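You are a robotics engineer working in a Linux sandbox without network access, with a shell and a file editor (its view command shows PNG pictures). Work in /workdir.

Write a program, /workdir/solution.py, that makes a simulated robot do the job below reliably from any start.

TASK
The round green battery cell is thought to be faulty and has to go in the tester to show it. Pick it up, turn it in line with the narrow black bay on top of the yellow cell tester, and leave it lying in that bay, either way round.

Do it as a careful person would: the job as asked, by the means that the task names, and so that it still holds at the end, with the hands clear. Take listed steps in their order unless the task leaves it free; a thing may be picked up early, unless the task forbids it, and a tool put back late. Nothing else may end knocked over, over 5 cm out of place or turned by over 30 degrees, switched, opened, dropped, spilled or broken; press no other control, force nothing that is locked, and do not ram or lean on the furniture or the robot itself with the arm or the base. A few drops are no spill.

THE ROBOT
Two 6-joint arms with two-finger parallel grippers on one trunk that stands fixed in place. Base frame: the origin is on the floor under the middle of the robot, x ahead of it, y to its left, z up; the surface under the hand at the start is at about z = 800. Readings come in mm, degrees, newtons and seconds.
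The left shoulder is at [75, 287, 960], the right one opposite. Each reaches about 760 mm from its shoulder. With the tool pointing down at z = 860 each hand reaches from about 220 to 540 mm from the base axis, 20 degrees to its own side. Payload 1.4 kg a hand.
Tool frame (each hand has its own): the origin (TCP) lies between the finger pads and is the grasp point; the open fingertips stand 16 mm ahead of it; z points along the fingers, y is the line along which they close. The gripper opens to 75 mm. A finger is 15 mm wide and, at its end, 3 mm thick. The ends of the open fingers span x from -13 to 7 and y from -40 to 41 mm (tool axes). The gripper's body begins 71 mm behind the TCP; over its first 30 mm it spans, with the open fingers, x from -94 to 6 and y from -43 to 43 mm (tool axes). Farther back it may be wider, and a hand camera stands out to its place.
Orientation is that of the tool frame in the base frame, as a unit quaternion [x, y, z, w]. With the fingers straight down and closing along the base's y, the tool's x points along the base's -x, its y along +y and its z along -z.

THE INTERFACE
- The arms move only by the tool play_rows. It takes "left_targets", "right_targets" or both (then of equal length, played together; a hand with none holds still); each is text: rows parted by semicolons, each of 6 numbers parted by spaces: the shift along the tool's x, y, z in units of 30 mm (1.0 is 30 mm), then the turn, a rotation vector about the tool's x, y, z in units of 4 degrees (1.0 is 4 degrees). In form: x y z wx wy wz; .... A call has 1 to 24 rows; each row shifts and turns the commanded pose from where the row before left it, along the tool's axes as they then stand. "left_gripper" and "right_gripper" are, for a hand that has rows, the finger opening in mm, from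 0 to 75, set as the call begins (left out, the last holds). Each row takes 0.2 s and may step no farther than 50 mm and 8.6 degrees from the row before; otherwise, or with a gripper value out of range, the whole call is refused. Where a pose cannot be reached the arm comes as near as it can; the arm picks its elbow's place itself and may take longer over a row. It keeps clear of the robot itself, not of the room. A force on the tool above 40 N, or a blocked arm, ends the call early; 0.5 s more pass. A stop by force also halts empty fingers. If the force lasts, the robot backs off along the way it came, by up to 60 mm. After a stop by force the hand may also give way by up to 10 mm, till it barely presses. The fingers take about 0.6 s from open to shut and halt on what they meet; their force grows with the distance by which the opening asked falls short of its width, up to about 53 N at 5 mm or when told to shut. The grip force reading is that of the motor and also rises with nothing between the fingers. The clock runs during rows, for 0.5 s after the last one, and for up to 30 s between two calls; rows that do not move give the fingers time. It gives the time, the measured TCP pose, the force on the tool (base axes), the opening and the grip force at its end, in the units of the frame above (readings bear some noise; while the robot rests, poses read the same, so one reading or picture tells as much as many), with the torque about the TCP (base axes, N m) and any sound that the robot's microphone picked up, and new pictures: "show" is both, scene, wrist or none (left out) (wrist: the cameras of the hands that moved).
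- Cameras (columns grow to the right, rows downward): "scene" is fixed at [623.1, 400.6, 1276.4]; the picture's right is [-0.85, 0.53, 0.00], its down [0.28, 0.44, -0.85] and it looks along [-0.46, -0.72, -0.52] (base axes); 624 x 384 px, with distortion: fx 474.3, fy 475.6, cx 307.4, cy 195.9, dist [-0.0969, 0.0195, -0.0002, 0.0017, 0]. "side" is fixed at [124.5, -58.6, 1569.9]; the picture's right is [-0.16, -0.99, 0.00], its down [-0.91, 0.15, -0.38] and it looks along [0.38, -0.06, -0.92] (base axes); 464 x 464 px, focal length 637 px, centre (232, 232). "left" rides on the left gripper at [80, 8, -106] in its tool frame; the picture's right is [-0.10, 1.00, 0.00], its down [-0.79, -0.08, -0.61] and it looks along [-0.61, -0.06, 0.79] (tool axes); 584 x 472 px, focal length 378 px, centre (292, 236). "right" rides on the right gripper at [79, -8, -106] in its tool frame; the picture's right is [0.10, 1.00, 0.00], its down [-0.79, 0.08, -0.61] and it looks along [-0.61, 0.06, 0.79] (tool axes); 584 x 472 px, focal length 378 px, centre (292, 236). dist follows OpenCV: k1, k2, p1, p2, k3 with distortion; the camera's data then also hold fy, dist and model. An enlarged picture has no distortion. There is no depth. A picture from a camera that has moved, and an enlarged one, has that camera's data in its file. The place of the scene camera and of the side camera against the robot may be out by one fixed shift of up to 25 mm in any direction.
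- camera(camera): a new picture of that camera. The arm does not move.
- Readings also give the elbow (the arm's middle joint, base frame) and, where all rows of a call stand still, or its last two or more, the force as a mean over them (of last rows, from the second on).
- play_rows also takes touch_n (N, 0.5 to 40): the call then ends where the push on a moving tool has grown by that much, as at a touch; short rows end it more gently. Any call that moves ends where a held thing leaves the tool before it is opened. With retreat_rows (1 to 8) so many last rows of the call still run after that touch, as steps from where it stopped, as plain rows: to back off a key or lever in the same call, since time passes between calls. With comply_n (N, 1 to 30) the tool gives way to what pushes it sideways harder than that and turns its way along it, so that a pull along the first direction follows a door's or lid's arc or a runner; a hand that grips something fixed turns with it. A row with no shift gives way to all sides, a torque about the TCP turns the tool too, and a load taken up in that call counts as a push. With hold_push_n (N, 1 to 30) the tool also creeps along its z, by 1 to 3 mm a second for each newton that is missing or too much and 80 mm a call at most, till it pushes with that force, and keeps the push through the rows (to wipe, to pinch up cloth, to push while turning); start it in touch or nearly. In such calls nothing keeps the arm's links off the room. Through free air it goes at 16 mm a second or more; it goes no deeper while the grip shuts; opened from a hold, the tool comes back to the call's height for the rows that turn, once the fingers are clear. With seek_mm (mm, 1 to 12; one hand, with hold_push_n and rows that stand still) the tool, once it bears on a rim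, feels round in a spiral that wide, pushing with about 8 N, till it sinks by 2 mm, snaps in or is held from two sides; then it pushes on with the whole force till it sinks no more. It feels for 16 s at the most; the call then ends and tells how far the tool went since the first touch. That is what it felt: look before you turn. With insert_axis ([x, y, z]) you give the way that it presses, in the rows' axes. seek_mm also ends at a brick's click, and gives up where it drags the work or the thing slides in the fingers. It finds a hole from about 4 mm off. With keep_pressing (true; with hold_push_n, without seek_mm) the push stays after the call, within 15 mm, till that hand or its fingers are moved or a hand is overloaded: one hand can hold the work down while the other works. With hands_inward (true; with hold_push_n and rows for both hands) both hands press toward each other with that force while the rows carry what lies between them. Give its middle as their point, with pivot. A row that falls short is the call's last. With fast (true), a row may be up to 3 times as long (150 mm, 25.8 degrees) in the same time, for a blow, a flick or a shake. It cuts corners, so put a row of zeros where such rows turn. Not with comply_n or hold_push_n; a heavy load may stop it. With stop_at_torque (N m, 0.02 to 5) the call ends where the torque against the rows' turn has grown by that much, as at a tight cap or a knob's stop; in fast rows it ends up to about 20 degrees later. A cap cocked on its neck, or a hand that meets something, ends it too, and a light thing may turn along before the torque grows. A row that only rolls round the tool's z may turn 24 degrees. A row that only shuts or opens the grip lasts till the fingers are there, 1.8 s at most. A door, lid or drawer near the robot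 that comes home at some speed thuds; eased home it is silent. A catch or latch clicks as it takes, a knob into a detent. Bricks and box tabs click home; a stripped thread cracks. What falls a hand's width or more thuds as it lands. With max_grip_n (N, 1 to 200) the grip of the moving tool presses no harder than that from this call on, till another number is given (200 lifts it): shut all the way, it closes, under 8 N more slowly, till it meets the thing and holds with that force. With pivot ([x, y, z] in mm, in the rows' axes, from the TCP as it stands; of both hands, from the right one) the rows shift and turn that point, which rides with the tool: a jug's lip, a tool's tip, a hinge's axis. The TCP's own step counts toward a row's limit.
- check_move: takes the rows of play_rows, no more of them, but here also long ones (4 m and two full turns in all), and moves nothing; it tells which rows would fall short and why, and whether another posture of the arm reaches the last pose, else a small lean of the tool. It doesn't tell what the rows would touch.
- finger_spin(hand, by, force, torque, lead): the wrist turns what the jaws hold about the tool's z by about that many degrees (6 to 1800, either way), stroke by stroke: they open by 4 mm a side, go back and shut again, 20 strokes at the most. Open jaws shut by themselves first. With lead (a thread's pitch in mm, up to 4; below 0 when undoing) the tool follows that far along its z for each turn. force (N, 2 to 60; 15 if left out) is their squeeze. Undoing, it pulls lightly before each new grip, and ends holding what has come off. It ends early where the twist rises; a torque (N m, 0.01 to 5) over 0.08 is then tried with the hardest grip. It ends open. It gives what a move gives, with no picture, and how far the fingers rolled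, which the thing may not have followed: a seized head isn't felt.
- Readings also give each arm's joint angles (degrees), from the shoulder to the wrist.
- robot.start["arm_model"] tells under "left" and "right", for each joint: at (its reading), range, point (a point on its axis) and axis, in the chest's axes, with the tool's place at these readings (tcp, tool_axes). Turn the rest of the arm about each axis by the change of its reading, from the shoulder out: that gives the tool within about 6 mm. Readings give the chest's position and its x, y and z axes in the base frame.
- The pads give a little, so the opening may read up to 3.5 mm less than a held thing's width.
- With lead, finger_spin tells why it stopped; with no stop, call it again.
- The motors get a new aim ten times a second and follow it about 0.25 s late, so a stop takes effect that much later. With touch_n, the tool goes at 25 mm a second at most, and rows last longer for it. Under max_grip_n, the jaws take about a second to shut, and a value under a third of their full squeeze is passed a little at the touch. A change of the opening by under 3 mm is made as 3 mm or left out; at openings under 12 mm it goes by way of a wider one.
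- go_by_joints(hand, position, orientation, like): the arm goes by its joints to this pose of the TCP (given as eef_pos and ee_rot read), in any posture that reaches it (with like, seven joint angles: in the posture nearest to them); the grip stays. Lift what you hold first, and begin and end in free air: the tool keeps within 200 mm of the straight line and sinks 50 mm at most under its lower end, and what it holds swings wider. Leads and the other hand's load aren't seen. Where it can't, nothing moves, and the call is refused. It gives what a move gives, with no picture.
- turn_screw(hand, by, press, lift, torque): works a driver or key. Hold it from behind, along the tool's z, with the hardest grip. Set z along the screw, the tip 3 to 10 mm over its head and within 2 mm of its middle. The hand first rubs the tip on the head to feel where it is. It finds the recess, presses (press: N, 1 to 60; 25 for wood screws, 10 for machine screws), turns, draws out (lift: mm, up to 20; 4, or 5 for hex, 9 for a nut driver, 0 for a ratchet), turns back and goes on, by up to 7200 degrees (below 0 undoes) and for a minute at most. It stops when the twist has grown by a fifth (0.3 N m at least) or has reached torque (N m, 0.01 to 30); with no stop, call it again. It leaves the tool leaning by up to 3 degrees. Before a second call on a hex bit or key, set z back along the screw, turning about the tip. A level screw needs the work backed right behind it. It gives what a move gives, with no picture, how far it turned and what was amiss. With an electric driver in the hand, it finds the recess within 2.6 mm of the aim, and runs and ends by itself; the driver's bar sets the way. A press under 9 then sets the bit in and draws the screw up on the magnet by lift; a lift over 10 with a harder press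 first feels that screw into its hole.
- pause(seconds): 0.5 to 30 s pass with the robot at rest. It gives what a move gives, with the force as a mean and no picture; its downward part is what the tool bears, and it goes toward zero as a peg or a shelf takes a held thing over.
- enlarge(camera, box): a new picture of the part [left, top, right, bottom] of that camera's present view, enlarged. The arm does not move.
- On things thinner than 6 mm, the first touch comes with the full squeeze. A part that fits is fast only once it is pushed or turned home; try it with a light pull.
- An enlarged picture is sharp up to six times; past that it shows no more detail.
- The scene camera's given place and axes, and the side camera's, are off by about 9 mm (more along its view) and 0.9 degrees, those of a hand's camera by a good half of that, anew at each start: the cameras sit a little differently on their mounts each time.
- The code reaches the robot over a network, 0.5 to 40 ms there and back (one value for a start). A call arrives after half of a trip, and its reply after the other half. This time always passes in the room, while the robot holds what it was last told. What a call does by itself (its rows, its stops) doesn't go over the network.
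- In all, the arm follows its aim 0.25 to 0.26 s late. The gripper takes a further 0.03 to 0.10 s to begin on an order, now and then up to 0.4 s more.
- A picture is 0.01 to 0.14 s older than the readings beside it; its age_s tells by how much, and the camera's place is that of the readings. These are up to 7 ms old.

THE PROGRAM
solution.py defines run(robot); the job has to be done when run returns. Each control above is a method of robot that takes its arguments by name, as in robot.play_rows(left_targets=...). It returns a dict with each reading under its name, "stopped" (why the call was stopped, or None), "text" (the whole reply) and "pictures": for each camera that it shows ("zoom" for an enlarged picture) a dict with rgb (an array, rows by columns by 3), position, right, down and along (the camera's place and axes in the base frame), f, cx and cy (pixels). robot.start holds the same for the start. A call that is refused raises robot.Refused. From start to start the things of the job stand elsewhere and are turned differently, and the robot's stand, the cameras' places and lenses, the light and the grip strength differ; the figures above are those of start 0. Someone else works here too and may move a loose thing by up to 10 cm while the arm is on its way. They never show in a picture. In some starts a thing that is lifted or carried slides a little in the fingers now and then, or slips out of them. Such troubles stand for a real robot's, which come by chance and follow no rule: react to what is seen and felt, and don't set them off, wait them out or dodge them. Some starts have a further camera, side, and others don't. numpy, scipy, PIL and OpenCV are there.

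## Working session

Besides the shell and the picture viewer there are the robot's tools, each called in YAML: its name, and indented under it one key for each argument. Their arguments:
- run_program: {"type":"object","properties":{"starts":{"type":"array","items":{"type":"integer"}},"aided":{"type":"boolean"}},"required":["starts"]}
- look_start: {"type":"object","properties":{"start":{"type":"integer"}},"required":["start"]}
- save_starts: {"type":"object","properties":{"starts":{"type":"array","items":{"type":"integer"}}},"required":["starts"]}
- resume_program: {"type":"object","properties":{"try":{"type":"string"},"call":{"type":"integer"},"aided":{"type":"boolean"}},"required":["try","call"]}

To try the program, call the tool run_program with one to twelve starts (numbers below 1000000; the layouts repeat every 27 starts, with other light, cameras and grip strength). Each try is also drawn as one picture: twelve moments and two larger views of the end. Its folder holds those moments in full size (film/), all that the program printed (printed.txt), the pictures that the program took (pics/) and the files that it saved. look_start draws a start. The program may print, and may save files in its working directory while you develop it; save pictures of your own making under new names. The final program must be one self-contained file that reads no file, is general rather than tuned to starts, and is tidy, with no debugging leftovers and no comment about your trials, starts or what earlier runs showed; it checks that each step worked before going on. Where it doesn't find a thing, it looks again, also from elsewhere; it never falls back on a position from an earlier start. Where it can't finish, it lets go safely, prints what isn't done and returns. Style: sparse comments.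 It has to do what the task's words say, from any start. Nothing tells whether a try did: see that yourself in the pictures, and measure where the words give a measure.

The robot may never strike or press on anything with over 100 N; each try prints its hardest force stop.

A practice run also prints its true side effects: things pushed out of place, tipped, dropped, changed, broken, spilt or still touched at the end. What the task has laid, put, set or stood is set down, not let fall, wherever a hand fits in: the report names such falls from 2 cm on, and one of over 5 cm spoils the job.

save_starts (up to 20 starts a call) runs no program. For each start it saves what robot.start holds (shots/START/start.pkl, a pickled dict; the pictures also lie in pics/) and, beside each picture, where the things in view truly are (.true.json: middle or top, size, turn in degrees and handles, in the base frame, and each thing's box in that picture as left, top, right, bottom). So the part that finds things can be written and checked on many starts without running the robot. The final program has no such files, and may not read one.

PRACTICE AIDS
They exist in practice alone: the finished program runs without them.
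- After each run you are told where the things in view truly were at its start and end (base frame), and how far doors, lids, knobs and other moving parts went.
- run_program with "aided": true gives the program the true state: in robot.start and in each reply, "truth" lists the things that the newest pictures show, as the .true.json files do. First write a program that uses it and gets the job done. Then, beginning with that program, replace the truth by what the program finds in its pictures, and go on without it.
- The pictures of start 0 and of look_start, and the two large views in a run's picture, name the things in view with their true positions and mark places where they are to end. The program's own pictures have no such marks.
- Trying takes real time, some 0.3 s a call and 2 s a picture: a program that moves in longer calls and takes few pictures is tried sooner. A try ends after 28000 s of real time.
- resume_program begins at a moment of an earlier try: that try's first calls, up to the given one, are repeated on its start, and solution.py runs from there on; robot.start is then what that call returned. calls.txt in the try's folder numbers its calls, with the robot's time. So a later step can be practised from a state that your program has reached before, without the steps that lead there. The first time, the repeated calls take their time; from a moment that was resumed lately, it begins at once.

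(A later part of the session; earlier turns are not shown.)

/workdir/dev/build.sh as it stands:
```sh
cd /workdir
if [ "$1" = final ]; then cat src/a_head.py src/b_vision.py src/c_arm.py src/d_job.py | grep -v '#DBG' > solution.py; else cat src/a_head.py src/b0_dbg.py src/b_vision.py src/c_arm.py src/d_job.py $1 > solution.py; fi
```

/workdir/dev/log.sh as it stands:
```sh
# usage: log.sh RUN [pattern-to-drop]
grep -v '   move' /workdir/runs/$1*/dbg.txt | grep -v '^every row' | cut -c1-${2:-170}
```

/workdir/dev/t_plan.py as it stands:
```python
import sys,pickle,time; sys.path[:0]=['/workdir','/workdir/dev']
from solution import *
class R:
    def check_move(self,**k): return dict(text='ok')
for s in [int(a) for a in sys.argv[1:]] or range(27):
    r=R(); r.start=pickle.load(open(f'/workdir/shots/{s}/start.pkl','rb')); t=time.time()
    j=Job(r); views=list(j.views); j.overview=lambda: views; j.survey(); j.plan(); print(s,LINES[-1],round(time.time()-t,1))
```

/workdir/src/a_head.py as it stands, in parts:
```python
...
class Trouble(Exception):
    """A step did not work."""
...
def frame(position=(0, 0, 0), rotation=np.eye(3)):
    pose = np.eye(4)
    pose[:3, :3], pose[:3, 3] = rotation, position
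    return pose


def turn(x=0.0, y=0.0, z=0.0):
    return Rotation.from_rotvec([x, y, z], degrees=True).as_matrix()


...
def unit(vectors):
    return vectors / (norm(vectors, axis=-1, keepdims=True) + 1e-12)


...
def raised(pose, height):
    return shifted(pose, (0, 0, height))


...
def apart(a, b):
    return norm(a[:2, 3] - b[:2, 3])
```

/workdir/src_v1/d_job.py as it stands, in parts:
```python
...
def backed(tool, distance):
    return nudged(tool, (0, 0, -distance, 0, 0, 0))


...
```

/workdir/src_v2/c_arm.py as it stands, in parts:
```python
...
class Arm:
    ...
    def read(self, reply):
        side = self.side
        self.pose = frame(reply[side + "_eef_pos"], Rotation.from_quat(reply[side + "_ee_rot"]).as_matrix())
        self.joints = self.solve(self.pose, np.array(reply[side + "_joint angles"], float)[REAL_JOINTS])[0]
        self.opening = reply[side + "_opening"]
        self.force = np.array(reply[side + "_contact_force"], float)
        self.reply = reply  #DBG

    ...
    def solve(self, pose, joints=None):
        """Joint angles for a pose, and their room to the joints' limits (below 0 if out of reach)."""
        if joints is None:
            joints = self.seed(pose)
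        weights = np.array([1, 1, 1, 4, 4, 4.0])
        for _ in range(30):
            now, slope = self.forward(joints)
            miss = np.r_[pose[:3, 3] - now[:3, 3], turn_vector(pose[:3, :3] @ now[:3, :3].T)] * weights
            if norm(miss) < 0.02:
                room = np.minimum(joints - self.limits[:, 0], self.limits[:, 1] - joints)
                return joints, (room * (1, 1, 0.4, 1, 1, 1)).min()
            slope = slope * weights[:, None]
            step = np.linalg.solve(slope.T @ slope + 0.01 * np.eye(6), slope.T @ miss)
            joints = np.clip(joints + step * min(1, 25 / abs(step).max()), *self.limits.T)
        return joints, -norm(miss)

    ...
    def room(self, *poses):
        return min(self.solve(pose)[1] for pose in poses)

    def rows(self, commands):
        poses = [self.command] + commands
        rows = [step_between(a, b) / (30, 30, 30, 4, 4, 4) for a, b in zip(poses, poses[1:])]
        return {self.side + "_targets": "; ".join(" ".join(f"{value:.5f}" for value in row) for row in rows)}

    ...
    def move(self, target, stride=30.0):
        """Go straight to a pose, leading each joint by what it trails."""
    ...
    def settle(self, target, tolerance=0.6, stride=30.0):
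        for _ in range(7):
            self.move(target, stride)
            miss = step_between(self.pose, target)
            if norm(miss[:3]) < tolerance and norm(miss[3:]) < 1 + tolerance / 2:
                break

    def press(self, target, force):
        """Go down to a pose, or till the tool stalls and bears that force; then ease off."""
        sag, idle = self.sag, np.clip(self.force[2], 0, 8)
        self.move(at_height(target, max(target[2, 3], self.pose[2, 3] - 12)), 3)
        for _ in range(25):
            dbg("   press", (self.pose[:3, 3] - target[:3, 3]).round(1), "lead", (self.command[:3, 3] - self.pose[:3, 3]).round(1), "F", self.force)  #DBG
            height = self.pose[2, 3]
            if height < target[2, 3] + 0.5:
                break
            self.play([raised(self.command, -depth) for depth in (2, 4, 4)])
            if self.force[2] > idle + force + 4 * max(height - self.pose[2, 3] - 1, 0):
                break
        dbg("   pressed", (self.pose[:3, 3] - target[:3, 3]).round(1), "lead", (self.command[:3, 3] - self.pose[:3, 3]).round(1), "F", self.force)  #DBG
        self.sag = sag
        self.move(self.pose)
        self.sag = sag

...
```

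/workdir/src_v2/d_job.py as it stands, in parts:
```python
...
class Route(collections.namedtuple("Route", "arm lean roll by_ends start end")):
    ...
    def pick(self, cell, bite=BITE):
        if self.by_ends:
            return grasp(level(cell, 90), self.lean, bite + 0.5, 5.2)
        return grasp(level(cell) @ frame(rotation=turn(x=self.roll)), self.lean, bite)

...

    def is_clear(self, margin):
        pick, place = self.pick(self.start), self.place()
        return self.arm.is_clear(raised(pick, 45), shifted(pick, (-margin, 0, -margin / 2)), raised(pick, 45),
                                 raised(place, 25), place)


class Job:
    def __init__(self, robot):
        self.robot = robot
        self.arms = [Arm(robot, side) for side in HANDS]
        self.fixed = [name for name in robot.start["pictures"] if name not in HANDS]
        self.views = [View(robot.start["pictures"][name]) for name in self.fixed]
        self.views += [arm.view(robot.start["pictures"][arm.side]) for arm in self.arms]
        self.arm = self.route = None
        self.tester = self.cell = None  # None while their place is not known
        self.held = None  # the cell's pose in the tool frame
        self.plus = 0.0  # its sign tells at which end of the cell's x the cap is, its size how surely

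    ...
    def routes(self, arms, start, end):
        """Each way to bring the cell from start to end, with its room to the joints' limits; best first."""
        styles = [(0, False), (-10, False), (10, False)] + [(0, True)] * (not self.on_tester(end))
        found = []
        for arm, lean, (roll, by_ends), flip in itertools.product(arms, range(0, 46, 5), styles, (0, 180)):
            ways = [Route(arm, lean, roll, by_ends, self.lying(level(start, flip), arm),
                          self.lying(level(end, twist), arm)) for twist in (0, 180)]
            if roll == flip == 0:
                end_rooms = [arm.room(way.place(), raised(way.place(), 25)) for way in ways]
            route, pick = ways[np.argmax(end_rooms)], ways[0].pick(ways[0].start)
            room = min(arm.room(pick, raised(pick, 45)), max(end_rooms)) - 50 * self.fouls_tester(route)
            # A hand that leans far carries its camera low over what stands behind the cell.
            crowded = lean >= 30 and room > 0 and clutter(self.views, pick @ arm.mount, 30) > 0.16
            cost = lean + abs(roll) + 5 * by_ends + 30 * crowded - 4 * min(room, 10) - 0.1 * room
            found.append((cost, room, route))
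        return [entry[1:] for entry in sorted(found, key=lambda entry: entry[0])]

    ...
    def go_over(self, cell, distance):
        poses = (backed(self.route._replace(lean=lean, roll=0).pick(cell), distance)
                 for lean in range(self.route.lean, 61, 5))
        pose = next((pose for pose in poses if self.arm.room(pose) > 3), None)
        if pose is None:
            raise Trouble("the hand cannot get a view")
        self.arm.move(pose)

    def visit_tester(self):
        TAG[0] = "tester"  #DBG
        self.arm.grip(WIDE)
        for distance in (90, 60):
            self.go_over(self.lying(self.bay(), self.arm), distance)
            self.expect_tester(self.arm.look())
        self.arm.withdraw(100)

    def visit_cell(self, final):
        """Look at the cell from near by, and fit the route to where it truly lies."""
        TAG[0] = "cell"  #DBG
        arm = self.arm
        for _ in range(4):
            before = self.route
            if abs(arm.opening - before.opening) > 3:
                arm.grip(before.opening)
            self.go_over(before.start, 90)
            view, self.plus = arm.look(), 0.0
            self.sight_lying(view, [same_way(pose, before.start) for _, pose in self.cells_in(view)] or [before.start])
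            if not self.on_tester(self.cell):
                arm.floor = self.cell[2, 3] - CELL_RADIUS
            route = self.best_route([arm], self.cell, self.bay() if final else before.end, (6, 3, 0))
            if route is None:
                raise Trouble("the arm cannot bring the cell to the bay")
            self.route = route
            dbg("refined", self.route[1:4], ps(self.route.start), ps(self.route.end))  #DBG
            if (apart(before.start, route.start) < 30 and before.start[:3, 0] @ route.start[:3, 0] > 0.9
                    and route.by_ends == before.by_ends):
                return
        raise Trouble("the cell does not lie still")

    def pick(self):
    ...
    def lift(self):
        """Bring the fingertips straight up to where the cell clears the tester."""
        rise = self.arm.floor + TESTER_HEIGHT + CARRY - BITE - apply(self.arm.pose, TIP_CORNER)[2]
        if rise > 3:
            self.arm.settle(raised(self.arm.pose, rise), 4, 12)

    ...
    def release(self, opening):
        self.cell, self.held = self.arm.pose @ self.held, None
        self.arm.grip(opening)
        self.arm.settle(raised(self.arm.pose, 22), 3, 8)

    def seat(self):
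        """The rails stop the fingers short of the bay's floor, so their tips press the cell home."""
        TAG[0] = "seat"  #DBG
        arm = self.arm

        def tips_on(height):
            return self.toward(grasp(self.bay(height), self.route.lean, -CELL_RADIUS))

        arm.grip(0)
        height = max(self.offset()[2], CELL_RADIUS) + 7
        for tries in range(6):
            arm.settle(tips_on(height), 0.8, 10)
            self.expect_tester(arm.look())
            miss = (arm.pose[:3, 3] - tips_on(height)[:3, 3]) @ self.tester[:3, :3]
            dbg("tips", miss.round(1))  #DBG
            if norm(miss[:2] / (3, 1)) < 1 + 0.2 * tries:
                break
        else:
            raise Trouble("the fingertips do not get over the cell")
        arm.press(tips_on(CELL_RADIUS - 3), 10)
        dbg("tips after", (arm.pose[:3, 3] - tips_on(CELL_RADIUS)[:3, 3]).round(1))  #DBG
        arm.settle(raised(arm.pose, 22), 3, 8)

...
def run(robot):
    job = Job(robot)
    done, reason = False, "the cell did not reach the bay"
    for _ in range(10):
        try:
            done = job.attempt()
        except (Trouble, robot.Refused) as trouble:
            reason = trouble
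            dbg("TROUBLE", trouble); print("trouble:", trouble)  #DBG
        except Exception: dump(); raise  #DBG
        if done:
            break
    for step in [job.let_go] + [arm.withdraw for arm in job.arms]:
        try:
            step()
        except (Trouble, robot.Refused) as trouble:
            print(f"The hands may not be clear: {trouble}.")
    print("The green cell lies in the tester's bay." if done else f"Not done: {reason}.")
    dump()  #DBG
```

```bash
cd /workdir && python dev/t_plan.py > /tmp/plan_old.txt; python - <<'E'
s=open('src/c_arm.py').read()
s=s.replace("(1, 1, 0.4, 1, 1, 1)","(1, 1, 0.25, 1, 1, 1)")
s=s.replace('''    def rows(self, commands):
''','''    def reachable(self, pose, pivot):
        """The pose, turned about a point as little as the arm needs to get there."""
        across = unit(np.cross(pivot - self.shoulder, (0, 0, 1)))
        for lean, twist in sorted(itertools.product(range(-32, 33, 4), (0, -15, 15)), key=norm):
            rotation = turn(*(lean * across + (0, 0, twist)))
            turned = frame(pivot - rotation @ pivot, rotation) @ pose
            if self.room(turned) > 1:
                return turned
        raise Trouble("a pose is out of the arm's reach")

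    def rows(self, commands):
''')
s=s.replace('''    def press(self, target, force):
''','''    def rise(self, height):
        goal = raised(self.pose, height)
        self.settle(self.reachable(goal, goal[:3, 3]), 3.5, 10)

    def press(self, target, force):
''')
open('src/c_arm.py','w').write(s)
s=open('src/d_job.py').read()
a=s.index("        poses = (backed(self.route._replace(lean=lean"); b=s.index("    def visit_tester")
s=s[:a]+'''        pose = backed(self.route._replace(roll=0).pick(cell), distance)
        self.arm.move(self.arm.reachable(pose, cell[:3, 3]))

'''+s[b:]
s=s.replace("self.arm.settle(raised(self.arm.pose, rise), 4, 12)","self.arm.rise(rise)")
s=s.replace("self.arm.settle(raised(self.arm.pose, 22), 3, 8)","self.arm.rise(22)")
s=s.replace("arm.settle(raised(arm.pose, 22), 3, 8)","arm.rise(22)")
open('src/d_job.py','w').write(s)
E
sh dev/build.sh; python dev/t_plan.py > /tmp/plan_new.txt; paste <(cut -d'[' -f1 /tmp/plan_old.txt) <(cat /tmp/plan_new.txt | sed 's/\[ *0\. *0\./[/g')
```

```text
0 plan True right (5, 0, False) 	0 plan True right (10, 0, False) [ 455.18 -182.84  807.1 ] [  71.7] [457.74 -16.07 829.1 ] [ 0.] 2.0
1 plan True right (10, 0, False) 	1 plan True left (0, 10, False) [383.67 -97.87 807.1 ] [  -108.4] [438.57  35.34 829.1 ] [ 0.] 1.8
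2 plan True right (10, 0, False) 	2 plan True right (10, 0, False) [ 322.31 -124.23  807.1 ] [ -9.] [466.21  -8.18 829.1 ] [ 0.] 1.7
3 plan True left (0, 0, False) 	3 plan True left (0, 0, False) [225.82  68.37 807.1 ] [  -121.4] [346.09  75.85 829.1 ] [ 0.] 1.6
4 plan True right (15, 0, False) 	4 plan True right (15, 0, False) [391.9  -74.87 807.1 ] [  121.5] [501.26 -39.09 829.1 ] [ 0.] 1.5
5 plan True right (0, 0, False) 	5 plan True right (0, 0, False) [373.51 -97.37 807.1 ] [  3.2] [445.79 -47.21 829.1 ] [ 0.] 1.8
6 plan True right (10, 0, False) 	6 plan True right (15, 0, False) [ 346.69 -168.5   807.1 ] [  -42.5] [477.23 -16.5  829.1 ] [ 0.] 1.7
7 plan True right (0, 0, False) 	7 plan True right (0, 0, False) [ 264.15 -169.89  807.1 ] [  -50.5] [338.51  15.43 829.1 ] [ 0.] 1.6
8 plan True left (5, 0, False) 	8 plan True left (10, 0, False) [361.42 -40.64 807.1 ] [  -1.9] [499.15  90.33 829.1 ] [ 0.] 1.8
9 plan True left (10, 0, False) 	9 plan True left (10, 0, False) [371.65 -81.84 807.1 ] [  -16.2] [429.78  85.6  829.1 ] [ 0.] 1.8
10 plan True left (40, 0, True) 	10 plan True left (40, 0, True) [624.01   4.49 807.1 ] [  -116.4] [410.    0.  807.1] [ 180.] 5.5
11 plan True left (0, 0, False) 	11 plan True left (0, 0, False) [265.21 -70.37 807.1 ] [  -32.9] [353.8   82.61 829.1 ] [ -6.] 1.6
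12 plan True left (0, 0, False) 	12 plan True left (0, 0, False) [278.4   79.49 807.1 ] [  -71.8] [373.91  91.76 829.1 ] [ 0.] 1.7
13 plan True left (10, 0, False) 	13 plan True left (10, 0, False) [320.19 -66.02 807.1 ] [  -106.6] [461.77  16.93 829.1 ] [ 0.] 1.8
14 plan True left (0, 0, False) 	14 plan True left (0, 0, False) [366.43 -62.8  807.1 ] [  52.1] [360.45  85.57 829.1 ] [ 0.] 1.6
15 plan True right (10, 0, False) 	15 plan True right (10, 0, False) [412.13 -86.15 807.1 ] [  -33.4] [499.56 -76.85 829.1 ] [ 0.] 1.8
16 plan True right (0, 0, False) 	16 plan True right (0, 0, False) [ 299.47 -125.6   807.1 ] [  5.3] [397.9  -20.41 829.1 ] [ 0.] 1.7
17 plan True left (0, 0, False) 	17 plan True left (0, 0, False) [282.37 -87.67 807.1 ] [  46.7] [386.15  76.37 829.1 ] [ 0.] 1.7
18 plan True left (10, 0, False) 	18 plan True left (10, 0, False) [320.83  96.34 807.1 ] [  -80.6] [503.45  93.07 829.1 ] [ 0.] 1.9
19 plan True right (10, 0, False) 	19 plan True left (0, 10, False) [ 412.67 -101.97  807.1 ] [  -160.3] [434.52  36.29 829.1 ] [ 0.] 1.8
20 plan True right (30, 0, False) 	20 plan True right (35, 0, False) [ 397.56 -124.47  807.1 ] [  34.9] [540.92  21.04 829.1 ] [ 0.] 1.9
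21 plan True left (0, 0, False) 	21 plan True left (0, 0, False) [213.41  52.02 807.1 ] [  -98.4] [420.57  92.67 829.1 ] [ 0.] 1.8
22 plan True left (0, 0, False) 	22 plan True left (0, 0, False) [307.82   0.52 807.1 ] [  16.3] [422.05 133.96 829.1 ] [ 0.] 1.7
23 plan True right (5, 0, False) 	23 plan True right (5, 0, False) [ 229.52 -110.85  807.1 ] [  31.3] [462.73 -40.15 829.1 ] [ 0.] 1.5
24 plan True left (0, 0, False) 	24 plan True left (0, 0, False) [349.12 -94.24 807.1 ] [  38.7] [378.89  83.82 829.1 ] [ 0.] 1.7
25 plan True right (0, 0, False) 	25 plan True right (0, 0, False) [313.95 -49.7  807.1 ] [ 117.] [454.22 -58.09 829.1 ] [ 0.] 1.5
26 plan True left (5, 0, False) 	26 plan True left (5, 0, False) [392.59 114.95 807.1 ] [  -87.8] [466.87  65.37 829.1 ] [ 0.] 1.8
```

```bash
cd /workdir && python - <<'E'
s=open('src/d_job.py').read()
s=s.replace('''            cost = lean + abs(roll) + 5 * by_ends + 30 * crowded - 4 * min(room, 10) - 0.1 * room
''','''            failures = sum(route.is_like(other) for other in self.failed)
            cost = lean + 1.5 * abs(roll) + 5 * by_ends + 30 * crowded + 12 * max(failures - 1, 0)
            cost -= 4 * min(room, 10) + 0.1 * room
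''')
s=s.replace('''    def is_clear(self, margin):
''','''    def is_like(self, other):
        return (self.arm is other.arm and self.by_ends == other.by_ends and abs(self.lean - other.lean) < 10
                and apart(self.start, other.start) < 30 and self.start[:3, 0] @ other.start[:3, 0] > 0.9)

    def is_clear(self, margin):
''')
s=s.replace('''        self.arm = self.route = None
''','''        self.arm = self.route = None
        self.failed = []  # routes that led to trouble
''')
s=s.replace('''            reason = trouble
''','''            reason = trouble
            job.failed += [job.route] if job.route else []
''')
s=s.replace('''            if (apart(before.start, route.start) < 30 and before.start[:3, 0] @ route.start[:3, 0] > 0.9
                    and route.by_ends == before.by_ends):
                return
''','''            if route.is_like(before._replace(lean=route.lean)):
                return
''')
open('src/d_job.py','w').write(s)
E
sh dev/build.sh; python dev/t_plan.py 1 19 10 20
```

```text
1 plan True right (15, 0, False) [383.67 -97.87 807.1 ] [ 0.   0.  71.6] [438.57  35.34 829.1 ] [0. 0. 0.] 1.9
19 plan True right (15, 0, False) [ 412.67 -101.97  807.1 ] [ 0.   0.  19.7] [434.52  36.29 829.1 ] [0. 0. 0.] 1.8
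10 plan True left (40, 0, True) [624.01   4.49 807.1 ] [   0.     0.  -116.4] [410.    0.  807.1] [  0.   0. 180.] 5.7
20 plan True right (35, 0, False) [ 397.56 -124.47  807.1 ] [ 0.   0.  34.9] [540.92  21.04 829.1 ] [0. 0. 0.] 1.9
```

run_program:
  starts: [128,129,131,132,133]

```text
start 128: the program ran to its end; ended at 83 s after 81 calls; force stops 0; side effects: none; picture: runs/022_start128/film.png
truly, at the start (base frame, mm): rechargeable cell middle [395.0, -117.0, 807.0], turned 35.0 degrees; tester bay top [534.0, 34.0, 822.0], turned 0.0 degrees; rechargeable cell middle [414.0, -200.0, 807.0], turned -90.0 degrees; parts scale tare button middle [489.0, 155.0, 819.0], slid to -0.0 (shut 0.0, open 2.0); tester spring contact middle [509.0, 34.0, 829.0], slid to -0.0 (shut 0.0, open 4.0); direction pad middle [527.0, -198.0, 806.0], turned -90.0 degrees; cell tester middle [534.0, 10.0, 817.0], turned 0.0 degrees; compartment divider middle [539.0, -243.0, 821.0], turned -90.0 degrees; direction pad middle [544.0, -224.0, 806.0], turned -65.0 degrees; flex film bag middle [559.0, -268.0, 841.0], its own corners [[534.0, -231.0, 842.0], [538.0, -308.0, 837.0], [577.0, -298.0, 842.0], [586.0, -234.0, 841.0]], 100% lying open; load test button middle [561.0, -10.0, 825.0], slid to -0.0 (shut 0.0, open 3.0); parts scale middle [575.0, 210.0, 809.0], turned -90.0 degrees; flex film bag middle [566.0, -277.0, 840.0], its own corners [[531.0, -226.0, 841.0], [534.0, -323.0, 835.0], [598.0, -326.0, 841.0], [601.0, -233.0, 837.0]], 100% lying open; organiser lid middle [587.0, -303.0, 849.0], turned to -0.0 degrees (shut 0.0, open 185.0); battery cover middle [584.0, -251.0, 805.0], turned -91.0 degrees; compartment divider middle [539.0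, -359.0, 821.0], turned -90.0 degrees
truly, at the end (base frame, mm): rechargeable cell middle [534.0, 32.0, 829.0], turned 0.0 degrees; tester bay top [533.0, 34.0, 822.0], turned 0.0 degrees; tester spring contact middle [507.0, 34.0, 829.0], slid to 1.4 (shut 0.0, open 4.0); cell tester middle [534.0, 10.0, 817.0], turned 0.0 degrees; load test button middle [561.0, -10.0, 825.0], slid to -0.0 (shut 0.0, open 3.0); parts scale tare button middle [489.0, 155.0, 819.0], slid to -0.0 (shut 0.0, open 2.0); parts scale middle [575.0, 210.0, 809.0], turned -90.0 degrees; rechargeable cell middle [414.0, -200.0, 807.0], turned -90.0 degrees; direction pad middle [527.0, -198.0, 806.0], turned -90.0 degrees; direction pad middle [544.0, -224.0, 806.0], turned -65.0 degrees; charge button middle [778.0, 90.0, 827.0], slid to -0.0 (shut 0.0, open 3.0); compartment divider middle [539.0, -243.0, 821.0], turned -90.0 degrees; rechargeable cell middle [714.0, -140.0, 807.0], turned -63.0 degrees; compartment divider middle [539.0, -359.0, 821.0], turned -90.0 degrees; battery pack middle [602.0, -240.0, 805.0], turned -89.0 degrees; flex film bag middle [559.0, -268.0, 841.0], its own corners [[534.0, -231.0, 842.0], [538.0, -308.0, 837.0], [577.0, -298.0, 842.0], [586.0, -234.0, 841.0]], 100% lying open
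truly, parts that move: parts scale tare button slides from 0 (shut) to 2 (open) mm: -0 at the start, -0 to -0 on the way, -0 at the end; tester spring contact slides from 0 (shut) to 4 (open) mm: -0 at the start, -0 to 1.4 on the way, 1.4 at the end; load test button slides from 0 (shut) to 3 (open) mm: -0 at the start, -0 to -0 on the way, -0 at the end; organiser lid turns from 0 (shut) to 185 (open) degrees: -0 at the start, -0 to -0 on the way, -0 at the end; charge button slides from 0 (shut) to 3 (open) mm: -0 at the start, -0 to -0 on the way, -0 at the end
The green cell lies in the tester's bay.

start 129: the program ran to its end; ended at 69 s after 82 calls; force stops 0; side effects: none; picture: runs/022_start129/film.png
truly, at the start (base frame, mm): rechargeable cell middle [212.0, 39.0, 807.0], turned 81.0 degrees; tester bay top [418.0, 84.0, 822.0], turned 0.0 degrees; rechargeable cell middle [298.0, -150.0, 807.0], turned -90.0 degrees; tester spring contact middle [393.0, 84.0, 829.0], slid to -0.0 (shut 0.0, open 4.0); load test button middle [445.0, 40.0, 825.0], slid to -0.0 (shut 0.0, open 3.0); cell tester middle [418.0, 60.0, 817.0], turned 0.0 degrees; parts scale tare button middle [489.0, 205.0, 819.0], slid to -0.0 (shut 0.0, open 2.0); parts scale middle [575.0, 260.0, 809.0], turned -90.0 degrees; direction pad middle [527.0, -148.0, 806.0], turned -90.0 degrees; direction pad middle [544.0, -174.0, 806.0], turned -65.0 degrees; parts dish middle [560.0, 460.0, 821.0], turned -90.0 degrees; battery cover middle [584.0, -201.0, 805.0], turned -91.0 degrees; organiser lid middle [587.0, -253.0, 849.0], turned to -0.0 degrees (shut 0.0, open 185.0); battery pack middle [602.0, -190.0, 805.0], turned -89.0 degrees; compartment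 divider middle [539.0, -309.0, 821.0], turned -90.0 degrees; parts organiser middle [587.0, -247.0, 821.0], turned -90.0 degrees
truly, at the end (base frame, mm): rechargeable cell middle [419.0, 85.0, 829.0], turned 180.0 degrees; tester bay top [418.0, 84.0, 822.0], turned 0.0 degrees; tester spring contact middle [391.0, 84.0, 829.0], slid to 1.4 (shut 0.0, open 4.0); load test button middle [445.0, 40.0, 825.0], slid to -0.0 (shut 0.0, open 3.0); cell tester middle [418.0, 60.0, 817.0], turned 0.0 degrees; parts scale tare button middle [489.0, 205.0, 819.0], slid to -0.0 (shut 0.0, open 2.0); rechargeable cell middle [298.0, -150.0, 807.0], turned -90.0 degrees; parts scale middle [575.0, 260.0, 809.0], turned -90.0 degrees; direction pad middle [527.0, -148.0, 806.0], turned -90.0 degrees; compartment divider middle [539.0, -309.0, 821.0], turned -90.0 degrees; large two-key contact pad middle [533.0, -338.0, 806.0], turned -90.0 degrees; wide four-key contact pad middle [545.0, -340.0, 803.0], turned -90.0 degrees; round four-way contact pad middle [548.0, -293.0, 803.0], turned -90.0 degrees; diamond four-key contact pad middle [551.0, -347.0, 805.0], turned -90.0 degrees; battery pack middle [602.0, -190.0, 805.0], turned -89.0 degrees; battery cover middle [584.0, -201.0, 805.0], turned -91.0 degrees
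truly, parts that move: tester spring contact slides from 0 (shut) to 4 (open) mm: -0 at the start, -0 to 1.4 on the way, 1.4 at the end; load test button slides from 0 (shut) to 3 (open) mm: -0 at the start, -0 to -0 on the way, -0 at the end; parts scale tare button slides from 0 (shut) to 2 (open) mm: -0 at the start, -0 to -0 on the way, -0 at the end; organiser lid turns from 0 (shut) to 185 (open) degrees: -0 at the start, -0 to -0 on the way, -0 at the end; organiser latch turns from 0 (shut) to 80 (open) degrees: -0 at the start, -0 to -0 on the way, -0 at the end
The green cell lies in the tester's bay.

start 131: the program ran to its end; ended at 113 s after 119 calls; force stops 0; side effects: none; picture: runs/022_start131/film.png
truly, at the start (base frame, mm): rechargeable cell middle [222.0, -94.0, 807.0], turned -148.0 degrees; tester bay top [459.0, -28.0, 822.0], turned 0.0 degrees; tester spring contact middle [435.0, -28.0, 829.0], slid to -0.0 (shut 0.0, open 4.0); rechargeable cell middle [340.0, -262.0, 807.0], turned -90.0 degrees; cell tester middle [460.0, -52.0, 817.0], turned 0.0 degrees; parts scale tare button middle [489.0, 155.0, 819.0], slid to -0.0 (shut 0.0, open 2.0); load test button middle [487.0, -72.0, 825.0], slid to -0.0 (shut 0.0, open 3.0); direction pad middle [527.0, -198.0, 806.0], turned -90.0 degrees; compartment divider middle [539.0, -243.0, 821.0], turned -90.0 degrees; flex film bag middle [559.0, -268.0, 841.0], its own corners [[534.0, -231.0, 842.0], [538.0, -308.0, 837.0], [577.0, -298.0, 842.0], [586.0, -234.0, 841.0]], 100% lying open; direction pad middle [544.0, -224.0, 806.0], turned -65.0 degrees; flex film bag middle [566.0, -277.0, 840.0], its own corners [[531.0, -226.0, 841.0], [534.0, -323.0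, 835.0], [598.0, -326.0, 841.0], [601.0, -233.0, 837.0]], 100% lying open; organiser lid middle [587.0, -303.0, 849.0], turned to -0.0 degrees (shut 0.0, open 185.0); parts scale middle [575.0, 210.0, 809.0], turned -90.0 degrees; battery cover middle [584.0, -251.0, 805.0], turned -91.0 degrees; battery pack middle [602.0, -240.0, 805.0], turned -89.0 degrees
truly, at the end (base frame, mm): rechargeable cell middle [460.0, -27.0, 829.0], turned -179.0 degrees; tester bay top [459.0, -28.0, 822.0], turned 0.0 degrees; tester spring contact middle [433.0, -28.0, 829.0], slid to 1.4 (shut 0.0, open 4.0); cell tester middle [460.0, -52.0, 817.0], turned 0.0 degrees; load test button middle [487.0, -71.0, 825.0], slid to -0.0 (shut 0.0, open 3.0); direction pad middle [527.0, -198.0, 806.0], turned -90.0 degrees; parts scale tare button middle [489.0, 155.0, 819.0], slid to -0.0 (shut 0.0, open 2.0); direction pad middle [544.0, -224.0, 806.0], turned -65.0 degrees; rechargeable cell middle [340.0, -262.0, 807.0], turned -90.0 degrees; flex film bag middle [566.0, -277.0, 840.0], its own corners [[531.0, -226.0, 841.0], [534.0, -323.0, 835.0], [598.0, -326.0, 841.0], [601.0, -233.0, 837.0]], 100% lying open; battery cover middle [584.0, -251.0, 805.0], turned -91.0 degrees; battery pack middle [602.0, -240.0, 805.0], turned -89.0 degrees; light guide middle [611.0, -262.0, 808.0], turned -90.0 degrees; parts scale middle [575.0, 210.0, 809.0], turned -90.0 degrees; mini screwdriver middle [637.0, -247.0, 805.0], turned -90.0 degrees; pry tool middle [613.0, -255.0, 803.0], turned -90.0 degrees
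truly, parts that move: tester spring contact slides from 0 (shut) to 4 (open) mm: -0 at the start, -0 to 1.6 on the way, 1.4 at the end; parts scale tare button slides from 0 (shut) to 2 (open) mm: -0 at the start, -0 to -0 on the way, -0 at the end; load test button slides from 0 (shut) to 3 (open) mm: -0 at the start, -0 to -0 on the way, -0 at the end; organiser lid turns from 0 (shut) to 185 (open) degrees: -0 at the start, -0 to -0 on the way, -0 at the end
The green cell lies in the tester's bay.

start 132: the program ran to its end; ended at 212 s after 222 calls; force stops 0; side effects: cell tester was pushed out of place; picture: runs/022_start132/film.png
truly, at the start (base frame, mm): rechargeable cell middle [357.0, -89.0, 807.0], turned 38.0 degrees; tester bay top [384.0, 84.0, 822.0], turned 0.0 degrees; rechargeable cell middle [264.0, -150.0, 807.0], turned -90.0 degrees; tester spring contact middle [359.0, 84.0, 829.0], slid to -0.0 (shut 0.0, open 4.0); load test button middle [411.0, 40.0, 825.0], slid to -0.0 (shut 0.0, open 3.0); cell tester middle [384.0, 60.0, 817.0], turned 0.0 degrees; direction pad middle [527.0, -148.0, 806.0], turned -90.0 degrees; compartment divider middle [539.0, -193.0, 821.0], turned -90.0 degrees; direction pad middle [544.0, -174.0, 806.0], turned -65.0 degrees; flex film bag middle [559.0, -218.0, 841.0], its own corners [[534.0, -181.0, 842.0], [538.0, -258.0, 837.0], [577.0, -248.0, 842.0], [586.0, -184.0, 841.0]], 100% lying open; flex film bag middle [566.0, -227.0, 840.0], its own corners [[531.0, -176.0, 841.0], [534.0, -273.0, 835.0], [598.0, -276.0, 841.0], [602.0, -183.0, 837.0]], 100% lying open; parts scale tare button middle [489.0, 205.0, 819.0], slid to -0.0 (shut 0.0, open 2.0); battery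 cover middle [584.0, -201.0, 805.0], turned -91.0 degrees; organiser lid middle [587.0, -253.0, 849.0], turned to -0.0 degrees (shut 0.0, open 185.0); compartment divider middle [539.0, -309.0, 821.0], turned -90.0 degrees; battery pack middle [602.0, -190.0, 805.0], turned -89.0 degrees
truly, at the end (base frame, mm): rechargeable cell middle [283.0, 189.0, 829.0], turned 6.0 degrees; tester bay top [282.0, 188.0, 822.0], turned 6.0 degrees; tester spring contact middle [256.0, 186.0, 829.0], slid to 1.4 (shut 0.0, open 4.0); load test button middle [314.0, 147.0, 825.0], slid to -0.0 (shut 0.0, open 3.0); cell tester middle [285.0, 165.0, 817.0], turned 6.0 degrees; parts scale tare button middle [489.0, 205.0, 819.0], slid to -0.0 (shut 0.0, open 2.0); rechargeable cell middle [264.0, -150.0, 807.0], turned -90.0 degrees; compartment divider middle [539.0, -309.0, 821.0], turned -90.0 degrees; large two-key contact pad middle [533.0, -338.0, 806.0], turned -90.0 degrees; parts scale middle [575.0, 260.0, 809.0], turned -90.0 degrees; wide four-key contact pad middle [545.0, -340.0, 803.0], turned -90.0 degrees; round four-way contact pad middle [548.0, -293.0, 803.0], turned -90.0 degrees; diamond four-key contact pad middle [551.0, -347.0, 805.0], turned -90.0 degrees; compartment divider middle [539.0, -193.0, 821.0], turned -90.0 degrees; flex film bag middle [559.0, -218.0, 841.0], its own corners [[534.0, -181.0, 842.0], [538.0, -258.0, 837.0], [577.0, -248.0, 842.0], [586.0, -184.0, 841.0]], 100% lying open; flex film bag middle [566.0, -227.0, 840.0], its own corners [[531.0, -176.0, 841.0], [534.0, -273.0, 835.0], [598.0, -276.0, 841.0], [602.0, -183.0, 837.0]], 100% lying open
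truly, parts that move: tester spring contact slides from 0 (shut) to 4 (open) mm: -0 at the start, -0 to 1.4 on the way, 1.4 at the end; load test button slides from 0 (shut) to 3 (open) mm: -0 at the start, -0 to -0 on the way, -0 at the end; parts scale tare button slides from 0 (shut) to 2 (open) mm: -0 at the start, -0 to -0 on the way, -0 at the end; organiser lid turns from 0 (shut) to 185 (open) degrees: -0 at the start, -0 to -0 on the way, -0 at the end; controller direction pad slides from 0 (shut) to 2 (open) mm: -0 at the start, -0 to -0 on the way, -0 at the end
trouble: the cell does not lie flat in the bay
trouble: a pose is out of the arm's reach
trouble: the tester is not where it was
The green cell lies in the tester's bay.

start 133: the program ran to its end; ended at 88 s after 83 calls; force stops 0; side effects: none; picture: runs/022_start133/film.png
truly, at the start (base frame, mm): rechargeable cell middle [311.0, -52.0, 807.0], turned 117.0 degrees; tester bay top [459.0, -53.0, 822.0], turned 0.0 degrees; rechargeable cell middle [340.0, -287.0, 807.0], turned -90.0 degrees; tester spring contact middle [435.0, -53.0, 829.0], slid to -0.0 (shut 0.0, open 4.0); cell tester middle [460.0, -77.0, 817.0], turned 0.0 degrees; load test button middle [487.0, -97.0, 825.0], slid to -0.0 (shut 0.0, open 3.0); direction pad middle [527.0, -198.0, 806.0], turned -90.0 degrees; parts scale tare button middle [489.0, 155.0, 819.0], slid to -0.0 (shut 0.0, open 2.0); compartment divider middle [539.0, -243.0, 821.0], turned -90.0 degrees; direction pad middle [544.0, -224.0, 806.0], turned -65.0 degrees; flex film bag middle [559.0, -268.0, 841.0], its own corners [[534.0, -231.0, 842.0], [538.0, -308.0, 837.0], [577.0, -298.0, 842.0], [586.0, -234.0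, 841.0]], 100% lying open; flex film bag middle [566.0, -277.0, 840.0], its own corners [[531.0, -226.0, 841.0], [534.0, -323.0, 835.0], [598.0, -326.0, 841.0], [601.0, -233.0, 837.0]], 100% lying open; battery cover middle [584.0, -251.0, 805.0], turned -91.0 degrees; organiser lid middle [587.0, -303.0, 849.0], turned to -0.0 degrees (shut 0.0, open 185.0); compartment divider middle [539.0, -359.0, 821.0], turned -90.0 degrees; round four-way contact pad middle [547.0, -343.0, 803.0], turned -90.0 degrees
truly, at the end (base frame, mm): rechargeable cell middle [461.0, -54.0, 829.0], turned 0.0 degrees; tester bay top [459.0, -53.0, 822.0], turned 0.0 degrees; tester spring contact middle [433.0, -53.0, 829.0], slid to 1.4 (shut 0.0, open 4.0); cell tester middle [460.0, -77.0, 817.0], turned 0.0 degrees; load test button middle [487.0, -97.0, 825.0], slid to -0.0 (shut 0.0, open 3.0); direction pad middle [527.0, -198.0, 806.0], turned -90.0 degrees; direction pad middle [544.0, -224.0, 806.0], turned -65.0 degrees; compartment divider middle [539.0, -243.0, 821.0], turned -90.0 degrees; parts scale tare button middle [489.0, 155.0, 819.0], slid to -0.0 (shut 0.0, open 2.0); flex film bag middle [559.0, -268.0, 841.0], its own corners [[534.0, -231.0, 842.0], [538.0, -308.0, 837.0], [577.0, -298.0, 842.0], [586.0, -234.0, 841.0]], 100% lying open; flex film bag middle [566.0, -277.0, 840.0], its own corners [[531.0, -226.0, 841.0], [534.0, -323.0, 835.0], [598.0, -326.0, 841.0], [601.0, -233.0, 837.0]], 100% lying open; battery cover middle [584.0, -251.0, 805.0], turned -91.0 degrees; battery pack middle [602.0, -240.0, 805.0], turned -89.0 degrees; rechargeable cell middle [340.0, -287.0, 807.0], turned -90.0 degrees; light guide middle [611.0, -262.0, 808.0],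 turned -90.0 degrees; mini screwdriver middle [637.0, -247.0, 805.0], turned -90.0 degrees
truly, parts that move: tester spring contact slides from 0 (shut) to 4 (open) mm: -0 at the start, -0 to 1.4 on the way, 1.4 at the end; load test button slides from 0 (shut) to 3 (open) mm: -0 at the start, -0 to -0 on the way, -0 at the end; parts scale tare button slides from 0 (shut) to 2 (open) mm: -0 at the start, -0 to -0 on the way, -0 at the end; organiser lid turns from 0 (shut) to 185 (open) degrees: -0 at the start, -0 to -0 on the way, -0 at the end
The green cell lies in the tester's bay.
```

```bash
cd /workdir && python dev/sum.py 022; sh dev/log.sh 022_start132 170 | head -130
```

```text
start128 Tl(20,-10,) > 25,-10, dcell 10 picks 3 line 3 slide [0.1 0.2 0.1] Tmin 0.90 tilt 1.4 Cmin 0.79 plus 0.6 end [-0.57, -2.03, 6.51] tips 1 presses 2
start129 Tl(15,-10,) > 0,0, dcell 11 picks 4 line 2 slide [0.1 0.1 0.3] Tmin 0.94 tilt 2.8 Cmin 0.68 plus -0.81 end [0.9, 0.71, 6.09] tips 1 presses 2
start131 Tr(5,0,) > 5,0, dcell 12 picks 3 line 6 slide [0.7 0.8 0.3] Tmin 0.96 tilt 2.4 Cmin 0.87 plus -0.58 end [0.79, 0.87, 6.52] tips 2 presses 2
start132 Tl(0,0,) Tl(0,0,) Tl(0,0,) Tl(0,0,) > 0,0, dcell 8 picks 11 line 7 slide [1.7 3.  3.9] Tmin 0.00 tilt 2.3 Cmin 0.66 plus 0.75 end [1.76, 0.89, 6.15] tips 4 presses 5 the cell does not lie flat in th a pose is out of the arm's reach the tester is not where it was
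start133 Tr(0,0,) > 10,0, dcell 12 picks 3 line 3 slide [0.1 0.2 0.2] Tmin 0.97 tilt 5.5 Cmin 0.75 plus 0.54 end [-0.73, -0.65, 6.78] tips 2 presses 2
fingers left [ 2.68 -0.25 -5.79  0.15  0.26  0.2 ] 0.87
fingers right [-0.48  1.62 -0.58 -0.35  0.6   0.06] 0.99
survey tester [383.13  56.06 822.  ] [0. 0. 0.] cell [355.76 -96.08 807.1 ] [   0.     0.  -140.6]
plan True left (0, 0, False) [355.76 -96.08 807.1 ] [ 0.   0.  39.4] [383.13  80.16 829.1 ] [0. 0. 0.]
fingers left [-0.02  0.07  0.09  0.08  0.12  0.19] 0.89
tester [383.79  51.78 823.9 ] [-1.3 -2.  -2.5] 0.98 338
fingers left [-0.    0.02 -0.02  0.06 -0.07  0.04] 0.89
tester [383.48  51.15 823.86] [-1.5 -2.  -2.6] 0.97 333
   fits rough [(0.92, 70), (0.87, 66)] fine [(0.8, 61), (1.0, 76)] 0.0
cell [ 353.03 -103.57  814.69] [-4.   0.7 36. ] 1.0 0.6
refined (0, 0, False) [ 353.03 -103.57  814.69] [ 0.  0. 36.] [384.33  75.41 836.69] [ 0.   0.  -2.6]
OFFSET [ -23.84 -179.75  -12.29] [-1.6  1.3 38.6]
miss [ 6.  10.9 81.2] [ -6.   10.9 -81.2   4.1  -0.6  -3.2]
   fits rough [(1.0, 76)] fine [(1.0, 76)] 0.6
cell [ 350.81 -102.16  813.79] [-0.2  1.  35.8] 1.0 0.6
miss [ 0.4 -2.5 27.8] [ -0.4  -2.5 -27.8   0.2  -0.3   0.1]
   fits rough [(0.95, 72)] fine [(0.89, 68)] 0.6
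cell [ 350.48 -101.55  814.11] [ 0.1  0.7 35.9] 0.89 0.6
miss [-0.8  1.2 -2. ] [ 0.8  1.2  2.  -0.1 -0.3  0.6]
   fits rough [(0.97, 74)] fine [(0.97, 74)] 0.6
cell [ 351.39 -100.68  813.84] [ 0.   0.8 36.1] 0.97 0.6
miss [-0.7  0.4  0.6] [ 0.7  0.4 -0.6 -0.  -0.3  0.5]
gripped 12.5 57.3 [ 1.9 -2.5  2.2]
tester [383.85  52.8  825.03] [-1.6 -2.1 -2.3] 0.99 266
   fits rough [(1.0, 37)] fine [(1.0, 38)] 0.6
cell [385.41  74.62 861.78] [-1.  -2.8 -2.7] 1.0 0.6
held [-2.72 -0.02 11.68] [-180.    -0.2  179.9] 12.5
OFFSET [ 2.01 -3.28 37.31] [ 0.7 -0.7 -0.4]
tester [383.23  53.13 824.97] [-1.6 -2.2 -2.2] 0.99 249
   fits rough [(1.0, 37)] fine [(1.0, 38)] 0.6
cell [383.71  77.86 849.12] [-1.8 -1.7 -2.2] 1.0 0.6
held [-2.43  0.01 11.21] [180.   -0.8 180. ] 12.5
OFFSET [ 0.48 -0.06 24.83] [-0.2  0.5  0. ]
tester [382.81  53.19 825.29] [-1.5 -2.  -2.3] 0.97 247
   fits rough [(1.0, 37)] fine [(0.97, 37)] 0.6
cell [383.48  78.03 844.9 ] [-1.9 -1.8 -2.2] 0.97 0.6
held [-2.38  0.   11.13] [ 180.    -0.9 -179.9] 12.5
OFFSET [ 0.39  0.22 20.25] [-0.4  0.2  0. ]
   press [ 1.  -0.9  4.7] lead [-2.9  1.8 -6.4] F [0.  0.6 2. ]
   press [ 0.7 -0.9  3.7] lead [-2.6  1.8 -9.4] F [ 0.  -0.9  3.2]
   press [ 0.5 -0.6  2.2] lead [ -2.4   1.5 -11.9] F [0.4 0.2 4.4]
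   press [ 0.2 -0.6 -1.3] lead [ -2.1   1.5 -12.4] F [ 0.4 -0.4  5.2]
   pressed [ 0.2 -0.6 -1.3] lead [ -2.1   1.5 -12.4] F [ 0.4 -0.4  5.2]
tester [382.11  53.45 824.72] [-1.3 -2.1 -2.2] 0.98 230
OFFSET [ 0.42 -0.3   9.25] [-1. -0.  0.]
OFFSET [ 0.42 -0.3   9.25] [-1. -0.  0.]
tester [382.64  54.98 824.45] [-1.6 -2.  -2.3] 0.99 290
tips [-0.2 -1.4  0.6]
tester [382.4   54.95 824.57] [-1.4 -1.9 -2.4] 0.99 295
tips [ 0.7 -0.9  0.8]
   press [-0.3 -0.2  4.7] lead [-2.   0.6 -6.1] F [0.6 0.7 2. ]
   press [-0.4 -0.7  3. ] lead [-1.9  1.1 -8.4] F [-0.2  0.1  2.9]
   press [-0.7 -0.7  2.2] lead [ -1.6   1.1 -11.6] F [0.7 0.7 4.7]
   press [-0.4 -0.3  1.9] lead [ -1.9   0.7 -15.3] F [0.6 0.2 6.5]
   press [-0.4 -0.8  1.6] lead [ -1.9   1.2 -19. ] F [ 2.5 -1.6  9.8]
   pressed [-0.5 -1.1  1.4] lead [ -1.8   1.5 -22.8] F [ 3.3 -2.1 10.4]
tips after [-1.1 -0.7  0.1]
fingers left [-0.    0.02 -0.07  0.06 -0.07  0.02] 0.94
tester [382.84  54.48 824.84] [-1.5 -1.8 -2.3] 0.99 329
   fits rough [(0.89, 68), (0.95, 72)] fine [(0.83, 63), (0.89, 68)] 0.6
cell [385.48  77.78 830.54] [-1.6  2.4 -2.6] 0.89 0.6
OFFSET [ 1.86 -0.86  6.24] [-0.1  4.2 -0.2]
TROUBLE the cell does not lie flat in the bay
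survey tester [382.84  54.48 824.84] [-1.5 -1.8 -2.3] cell [385.48  77.78 830.54] [-1.6  2.4 -2.6]
plan True left (0, 0, False) [385.48  77.78 831.94] [ 0.   0.  -2.6] [383.62  78.74 831.94] [ 0.   0.  -2.3]
tester [384.25  54.25 823.97] [-1.3 -2.  -2.3] 0.97 316
tester [384.88  56.15 823.5 ] [-1.4 -2.  -2.1] 0.99 336
   fits rough [(0.97, 74), (0.91, 69)] fine [(0.99, 75), (0.76, 58)] 0.0
cell [387.99  77.57 829.44] [-0.3 10.1 -2.6] 0.76 0.14
refined (0, 0, False) [387.99  77.57 830.6 ] [ 0.   0.  -2.6] [385.54  80.4  830.6 ] [ 0.   0.  -2.1]
OFFSET [ 2.53 -2.73  6.36] [ 1.1 12.1 -0.2]
miss [-0.1 -0.9 90.4] [  0.1  -0.9 -90.4   0.2  -0.   -0.7]
   fits rough [(0.82, 62), (0.99, 75)] fine [(0.87, 66), (0.83, 63)] 0.14
cell [384.72  79.41 830.46] [-0.2 -0.9 -2.2] 0.83 0.5
miss [ 4.5 -1.9 25.2] [ -4.5  -1.9 -25.2   0.2   0.1   0.7]
   fits rough [(0.93, 71)] fine [(0.75, 57)] 0.5
cell [385.45  79.7  829.09] [-0.2  2.  -2.1] 0.75 0.5
miss [-1.3 -0.5  0.9] [ 1.3 -0.5 -0.9  0.2 -0.  -0.1]
gripped 12.5 57.1 [-3.7  1.3  0.8]
tester [383.23  63.22 839.43] [17.4 -6.8 -1.4] 0.98 175
   fits rough [(0.83, 34)] fine [(0.76, 31)] 0.5
unmoved 0.0
cell [383.85  81.67 854.28] [-1.2 -4.7 -2. ] 0.76 0.5
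held [-1.93 -0.05 14.18] [-180.     0.9 -179.7] 12.5
OFFSET [ 1.93 -2.07  8.52] [-18.7   1.8  -1.2]
tester [382.45  69.58 848.8 ] [30.8 -8.5 -1.3] 1.0 179
   fits rough [(0.88, 36)] fine [(0.8, 33)] 0.5
unmoved 0.68
cell [381.66  83.95 868.09] [17.1 -6.7 -1.2] 0.68 0.5
held [-1.92 -0.07 14.18] [-180.     0.9 -179.7] 12.5
OFFSET [ 1.75 -1.92  9.2 ] [-13.6   1.5  -0.9]
TROUBLE a pose is out of the arm's reach
   press [ 2.5 -1.9 61.4] lead [-2.7 -0.2 -4.4] F [ 1.2 -1.2  2.9]
   press [ 2.9 -4.6 57.3] lead [-3.1  2.5 -4.3] F [ 0.4 -1.1  0.6]
   press [ 2.8 -5.  55.8] lead [-3.   2.9 -6.8] F [ 0.  -0.4  4.4]
   pressed [ 2.3 -6.9 54.6] lead [-2.5  4.8 -9.6] F [ 2.1 -0.7  7.2]
survey tester [382.45  69.58 848.8 ] [30.8 -8.5 -1.3] cell [290.81 166.21 832.42] [-2.5 -0.5 -0.2]
plan True left (0, 0, False) [290.81 166.21 833.9 ] [ 0.   0.  -0.2] [380.11  86.71 855.9 ] [ 0.   0.  -1.3]
tester [382.45  69.58 848.8 ] [30.8 -8.5 -1.3] 0.0 0
TROUBLE the tester is not where it was
survey tester [282.53 177.51 823.34] [0. 0. 6.] cell [286.98 184.28 833.84] [   0.     0.  -172.5]
plan True left (0, 0, False) [286.98 184.28 855.9 ] [0.  0.  7.5] [280.02 201.48 855.9 ] [0. 0. 6.]
tester [287.77 160.15 822.15] [-0.8 -2.1  3.3] 0.96 297
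tester [285.7  159.72 822.35] [-1.  -1.9  3.3] 0.97 303
   fits rough [(0.95, 72), (0.87, 66)] fine [(0.87, 66), (0.66, 50)] 0.0
cell [297.57 166.25 824.42] [-0.1  7.3  3.4] 0.66 0.19
refined (0, 0, False) [297.57 166.25 829.45] [0.  0.  3.4] [284.07 183.89 829.45] [0.  0.  3.3]
OFFSET [ 12.3  -18.3    1.76] [1.1 9.2 0.2]
miss [-10.1  18.8 114.6] [  10.1   18.8 -114.6    0.    -0.3   -4.1]
   fits rough [(0.86, 65), (0.88, 67)] fine [(0.57, 43), (0.72, 55)] 0.19
cell [294.54 165.38 825.71] [0.4 5.7 3.5] 0.72 0.75
miss [ 3.   1.4 24.1] [ -3.    1.4 -24.1  -0.3  -0.    0.4]
   fits rough [(0.97, 74)] fine [(0.75, 57)] 0.75
cell [289.68 165.53 828.75] [ 0.  -3.   4.2] 0.75 0.75
miss [ 4.7 -1.1 -2.9] [-4.7 -1.1  2.9  0.  -0.5  0.8]
   fits rough [(0.95, 72)] fine [(0.71, 54)] 0.75
cell [289.92 165.11 828.39] [ 0.1 -4.   4.3] 0.71 0.75
miss [0.1 0.1 0.5] [-0.1  0.1 -0.5 -0.1 -0.3  0.4]
gripped 12.5 57.2 [ 1.6 -0.5 -0.1]
tester [284.58 160.22 822.64] [-1.2 -1.8  3.8] 0.95 247
   fits rough [(1.0, 40)] fine [(0.98, 40)] 0.75
cell [283.46 183.44 853.26] [-1.1 -1.3  2.9] 0.98 0.75
held [-0.92 -0.03 13.13] [180.    3.  179.9] 12.5
OFFSET [ 1.35 -1.5  31.06] [ 0.1  0.4 -0.9]
tester [284.2  160.09 822.99] [-1.  -1.9  3.7] 0.96 243
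   fits rough [(1.0, 40)] fine [(1.0, 41)] 0.75
cell [282.1  184.4  843.16] [-1.6 -1.4  3.9] 1.0 0.75
held [-0.7   0.02 12.73] [180.    2.3 179.9] 12.5
OFFSET [ 0.17 -0.05 20.59] [-0.6  0.6  0.2]
   press [ 0.7 -0.   3.6] lead [-2.8  0.7 -5.6] F [0.6 0.8 3. ]
```

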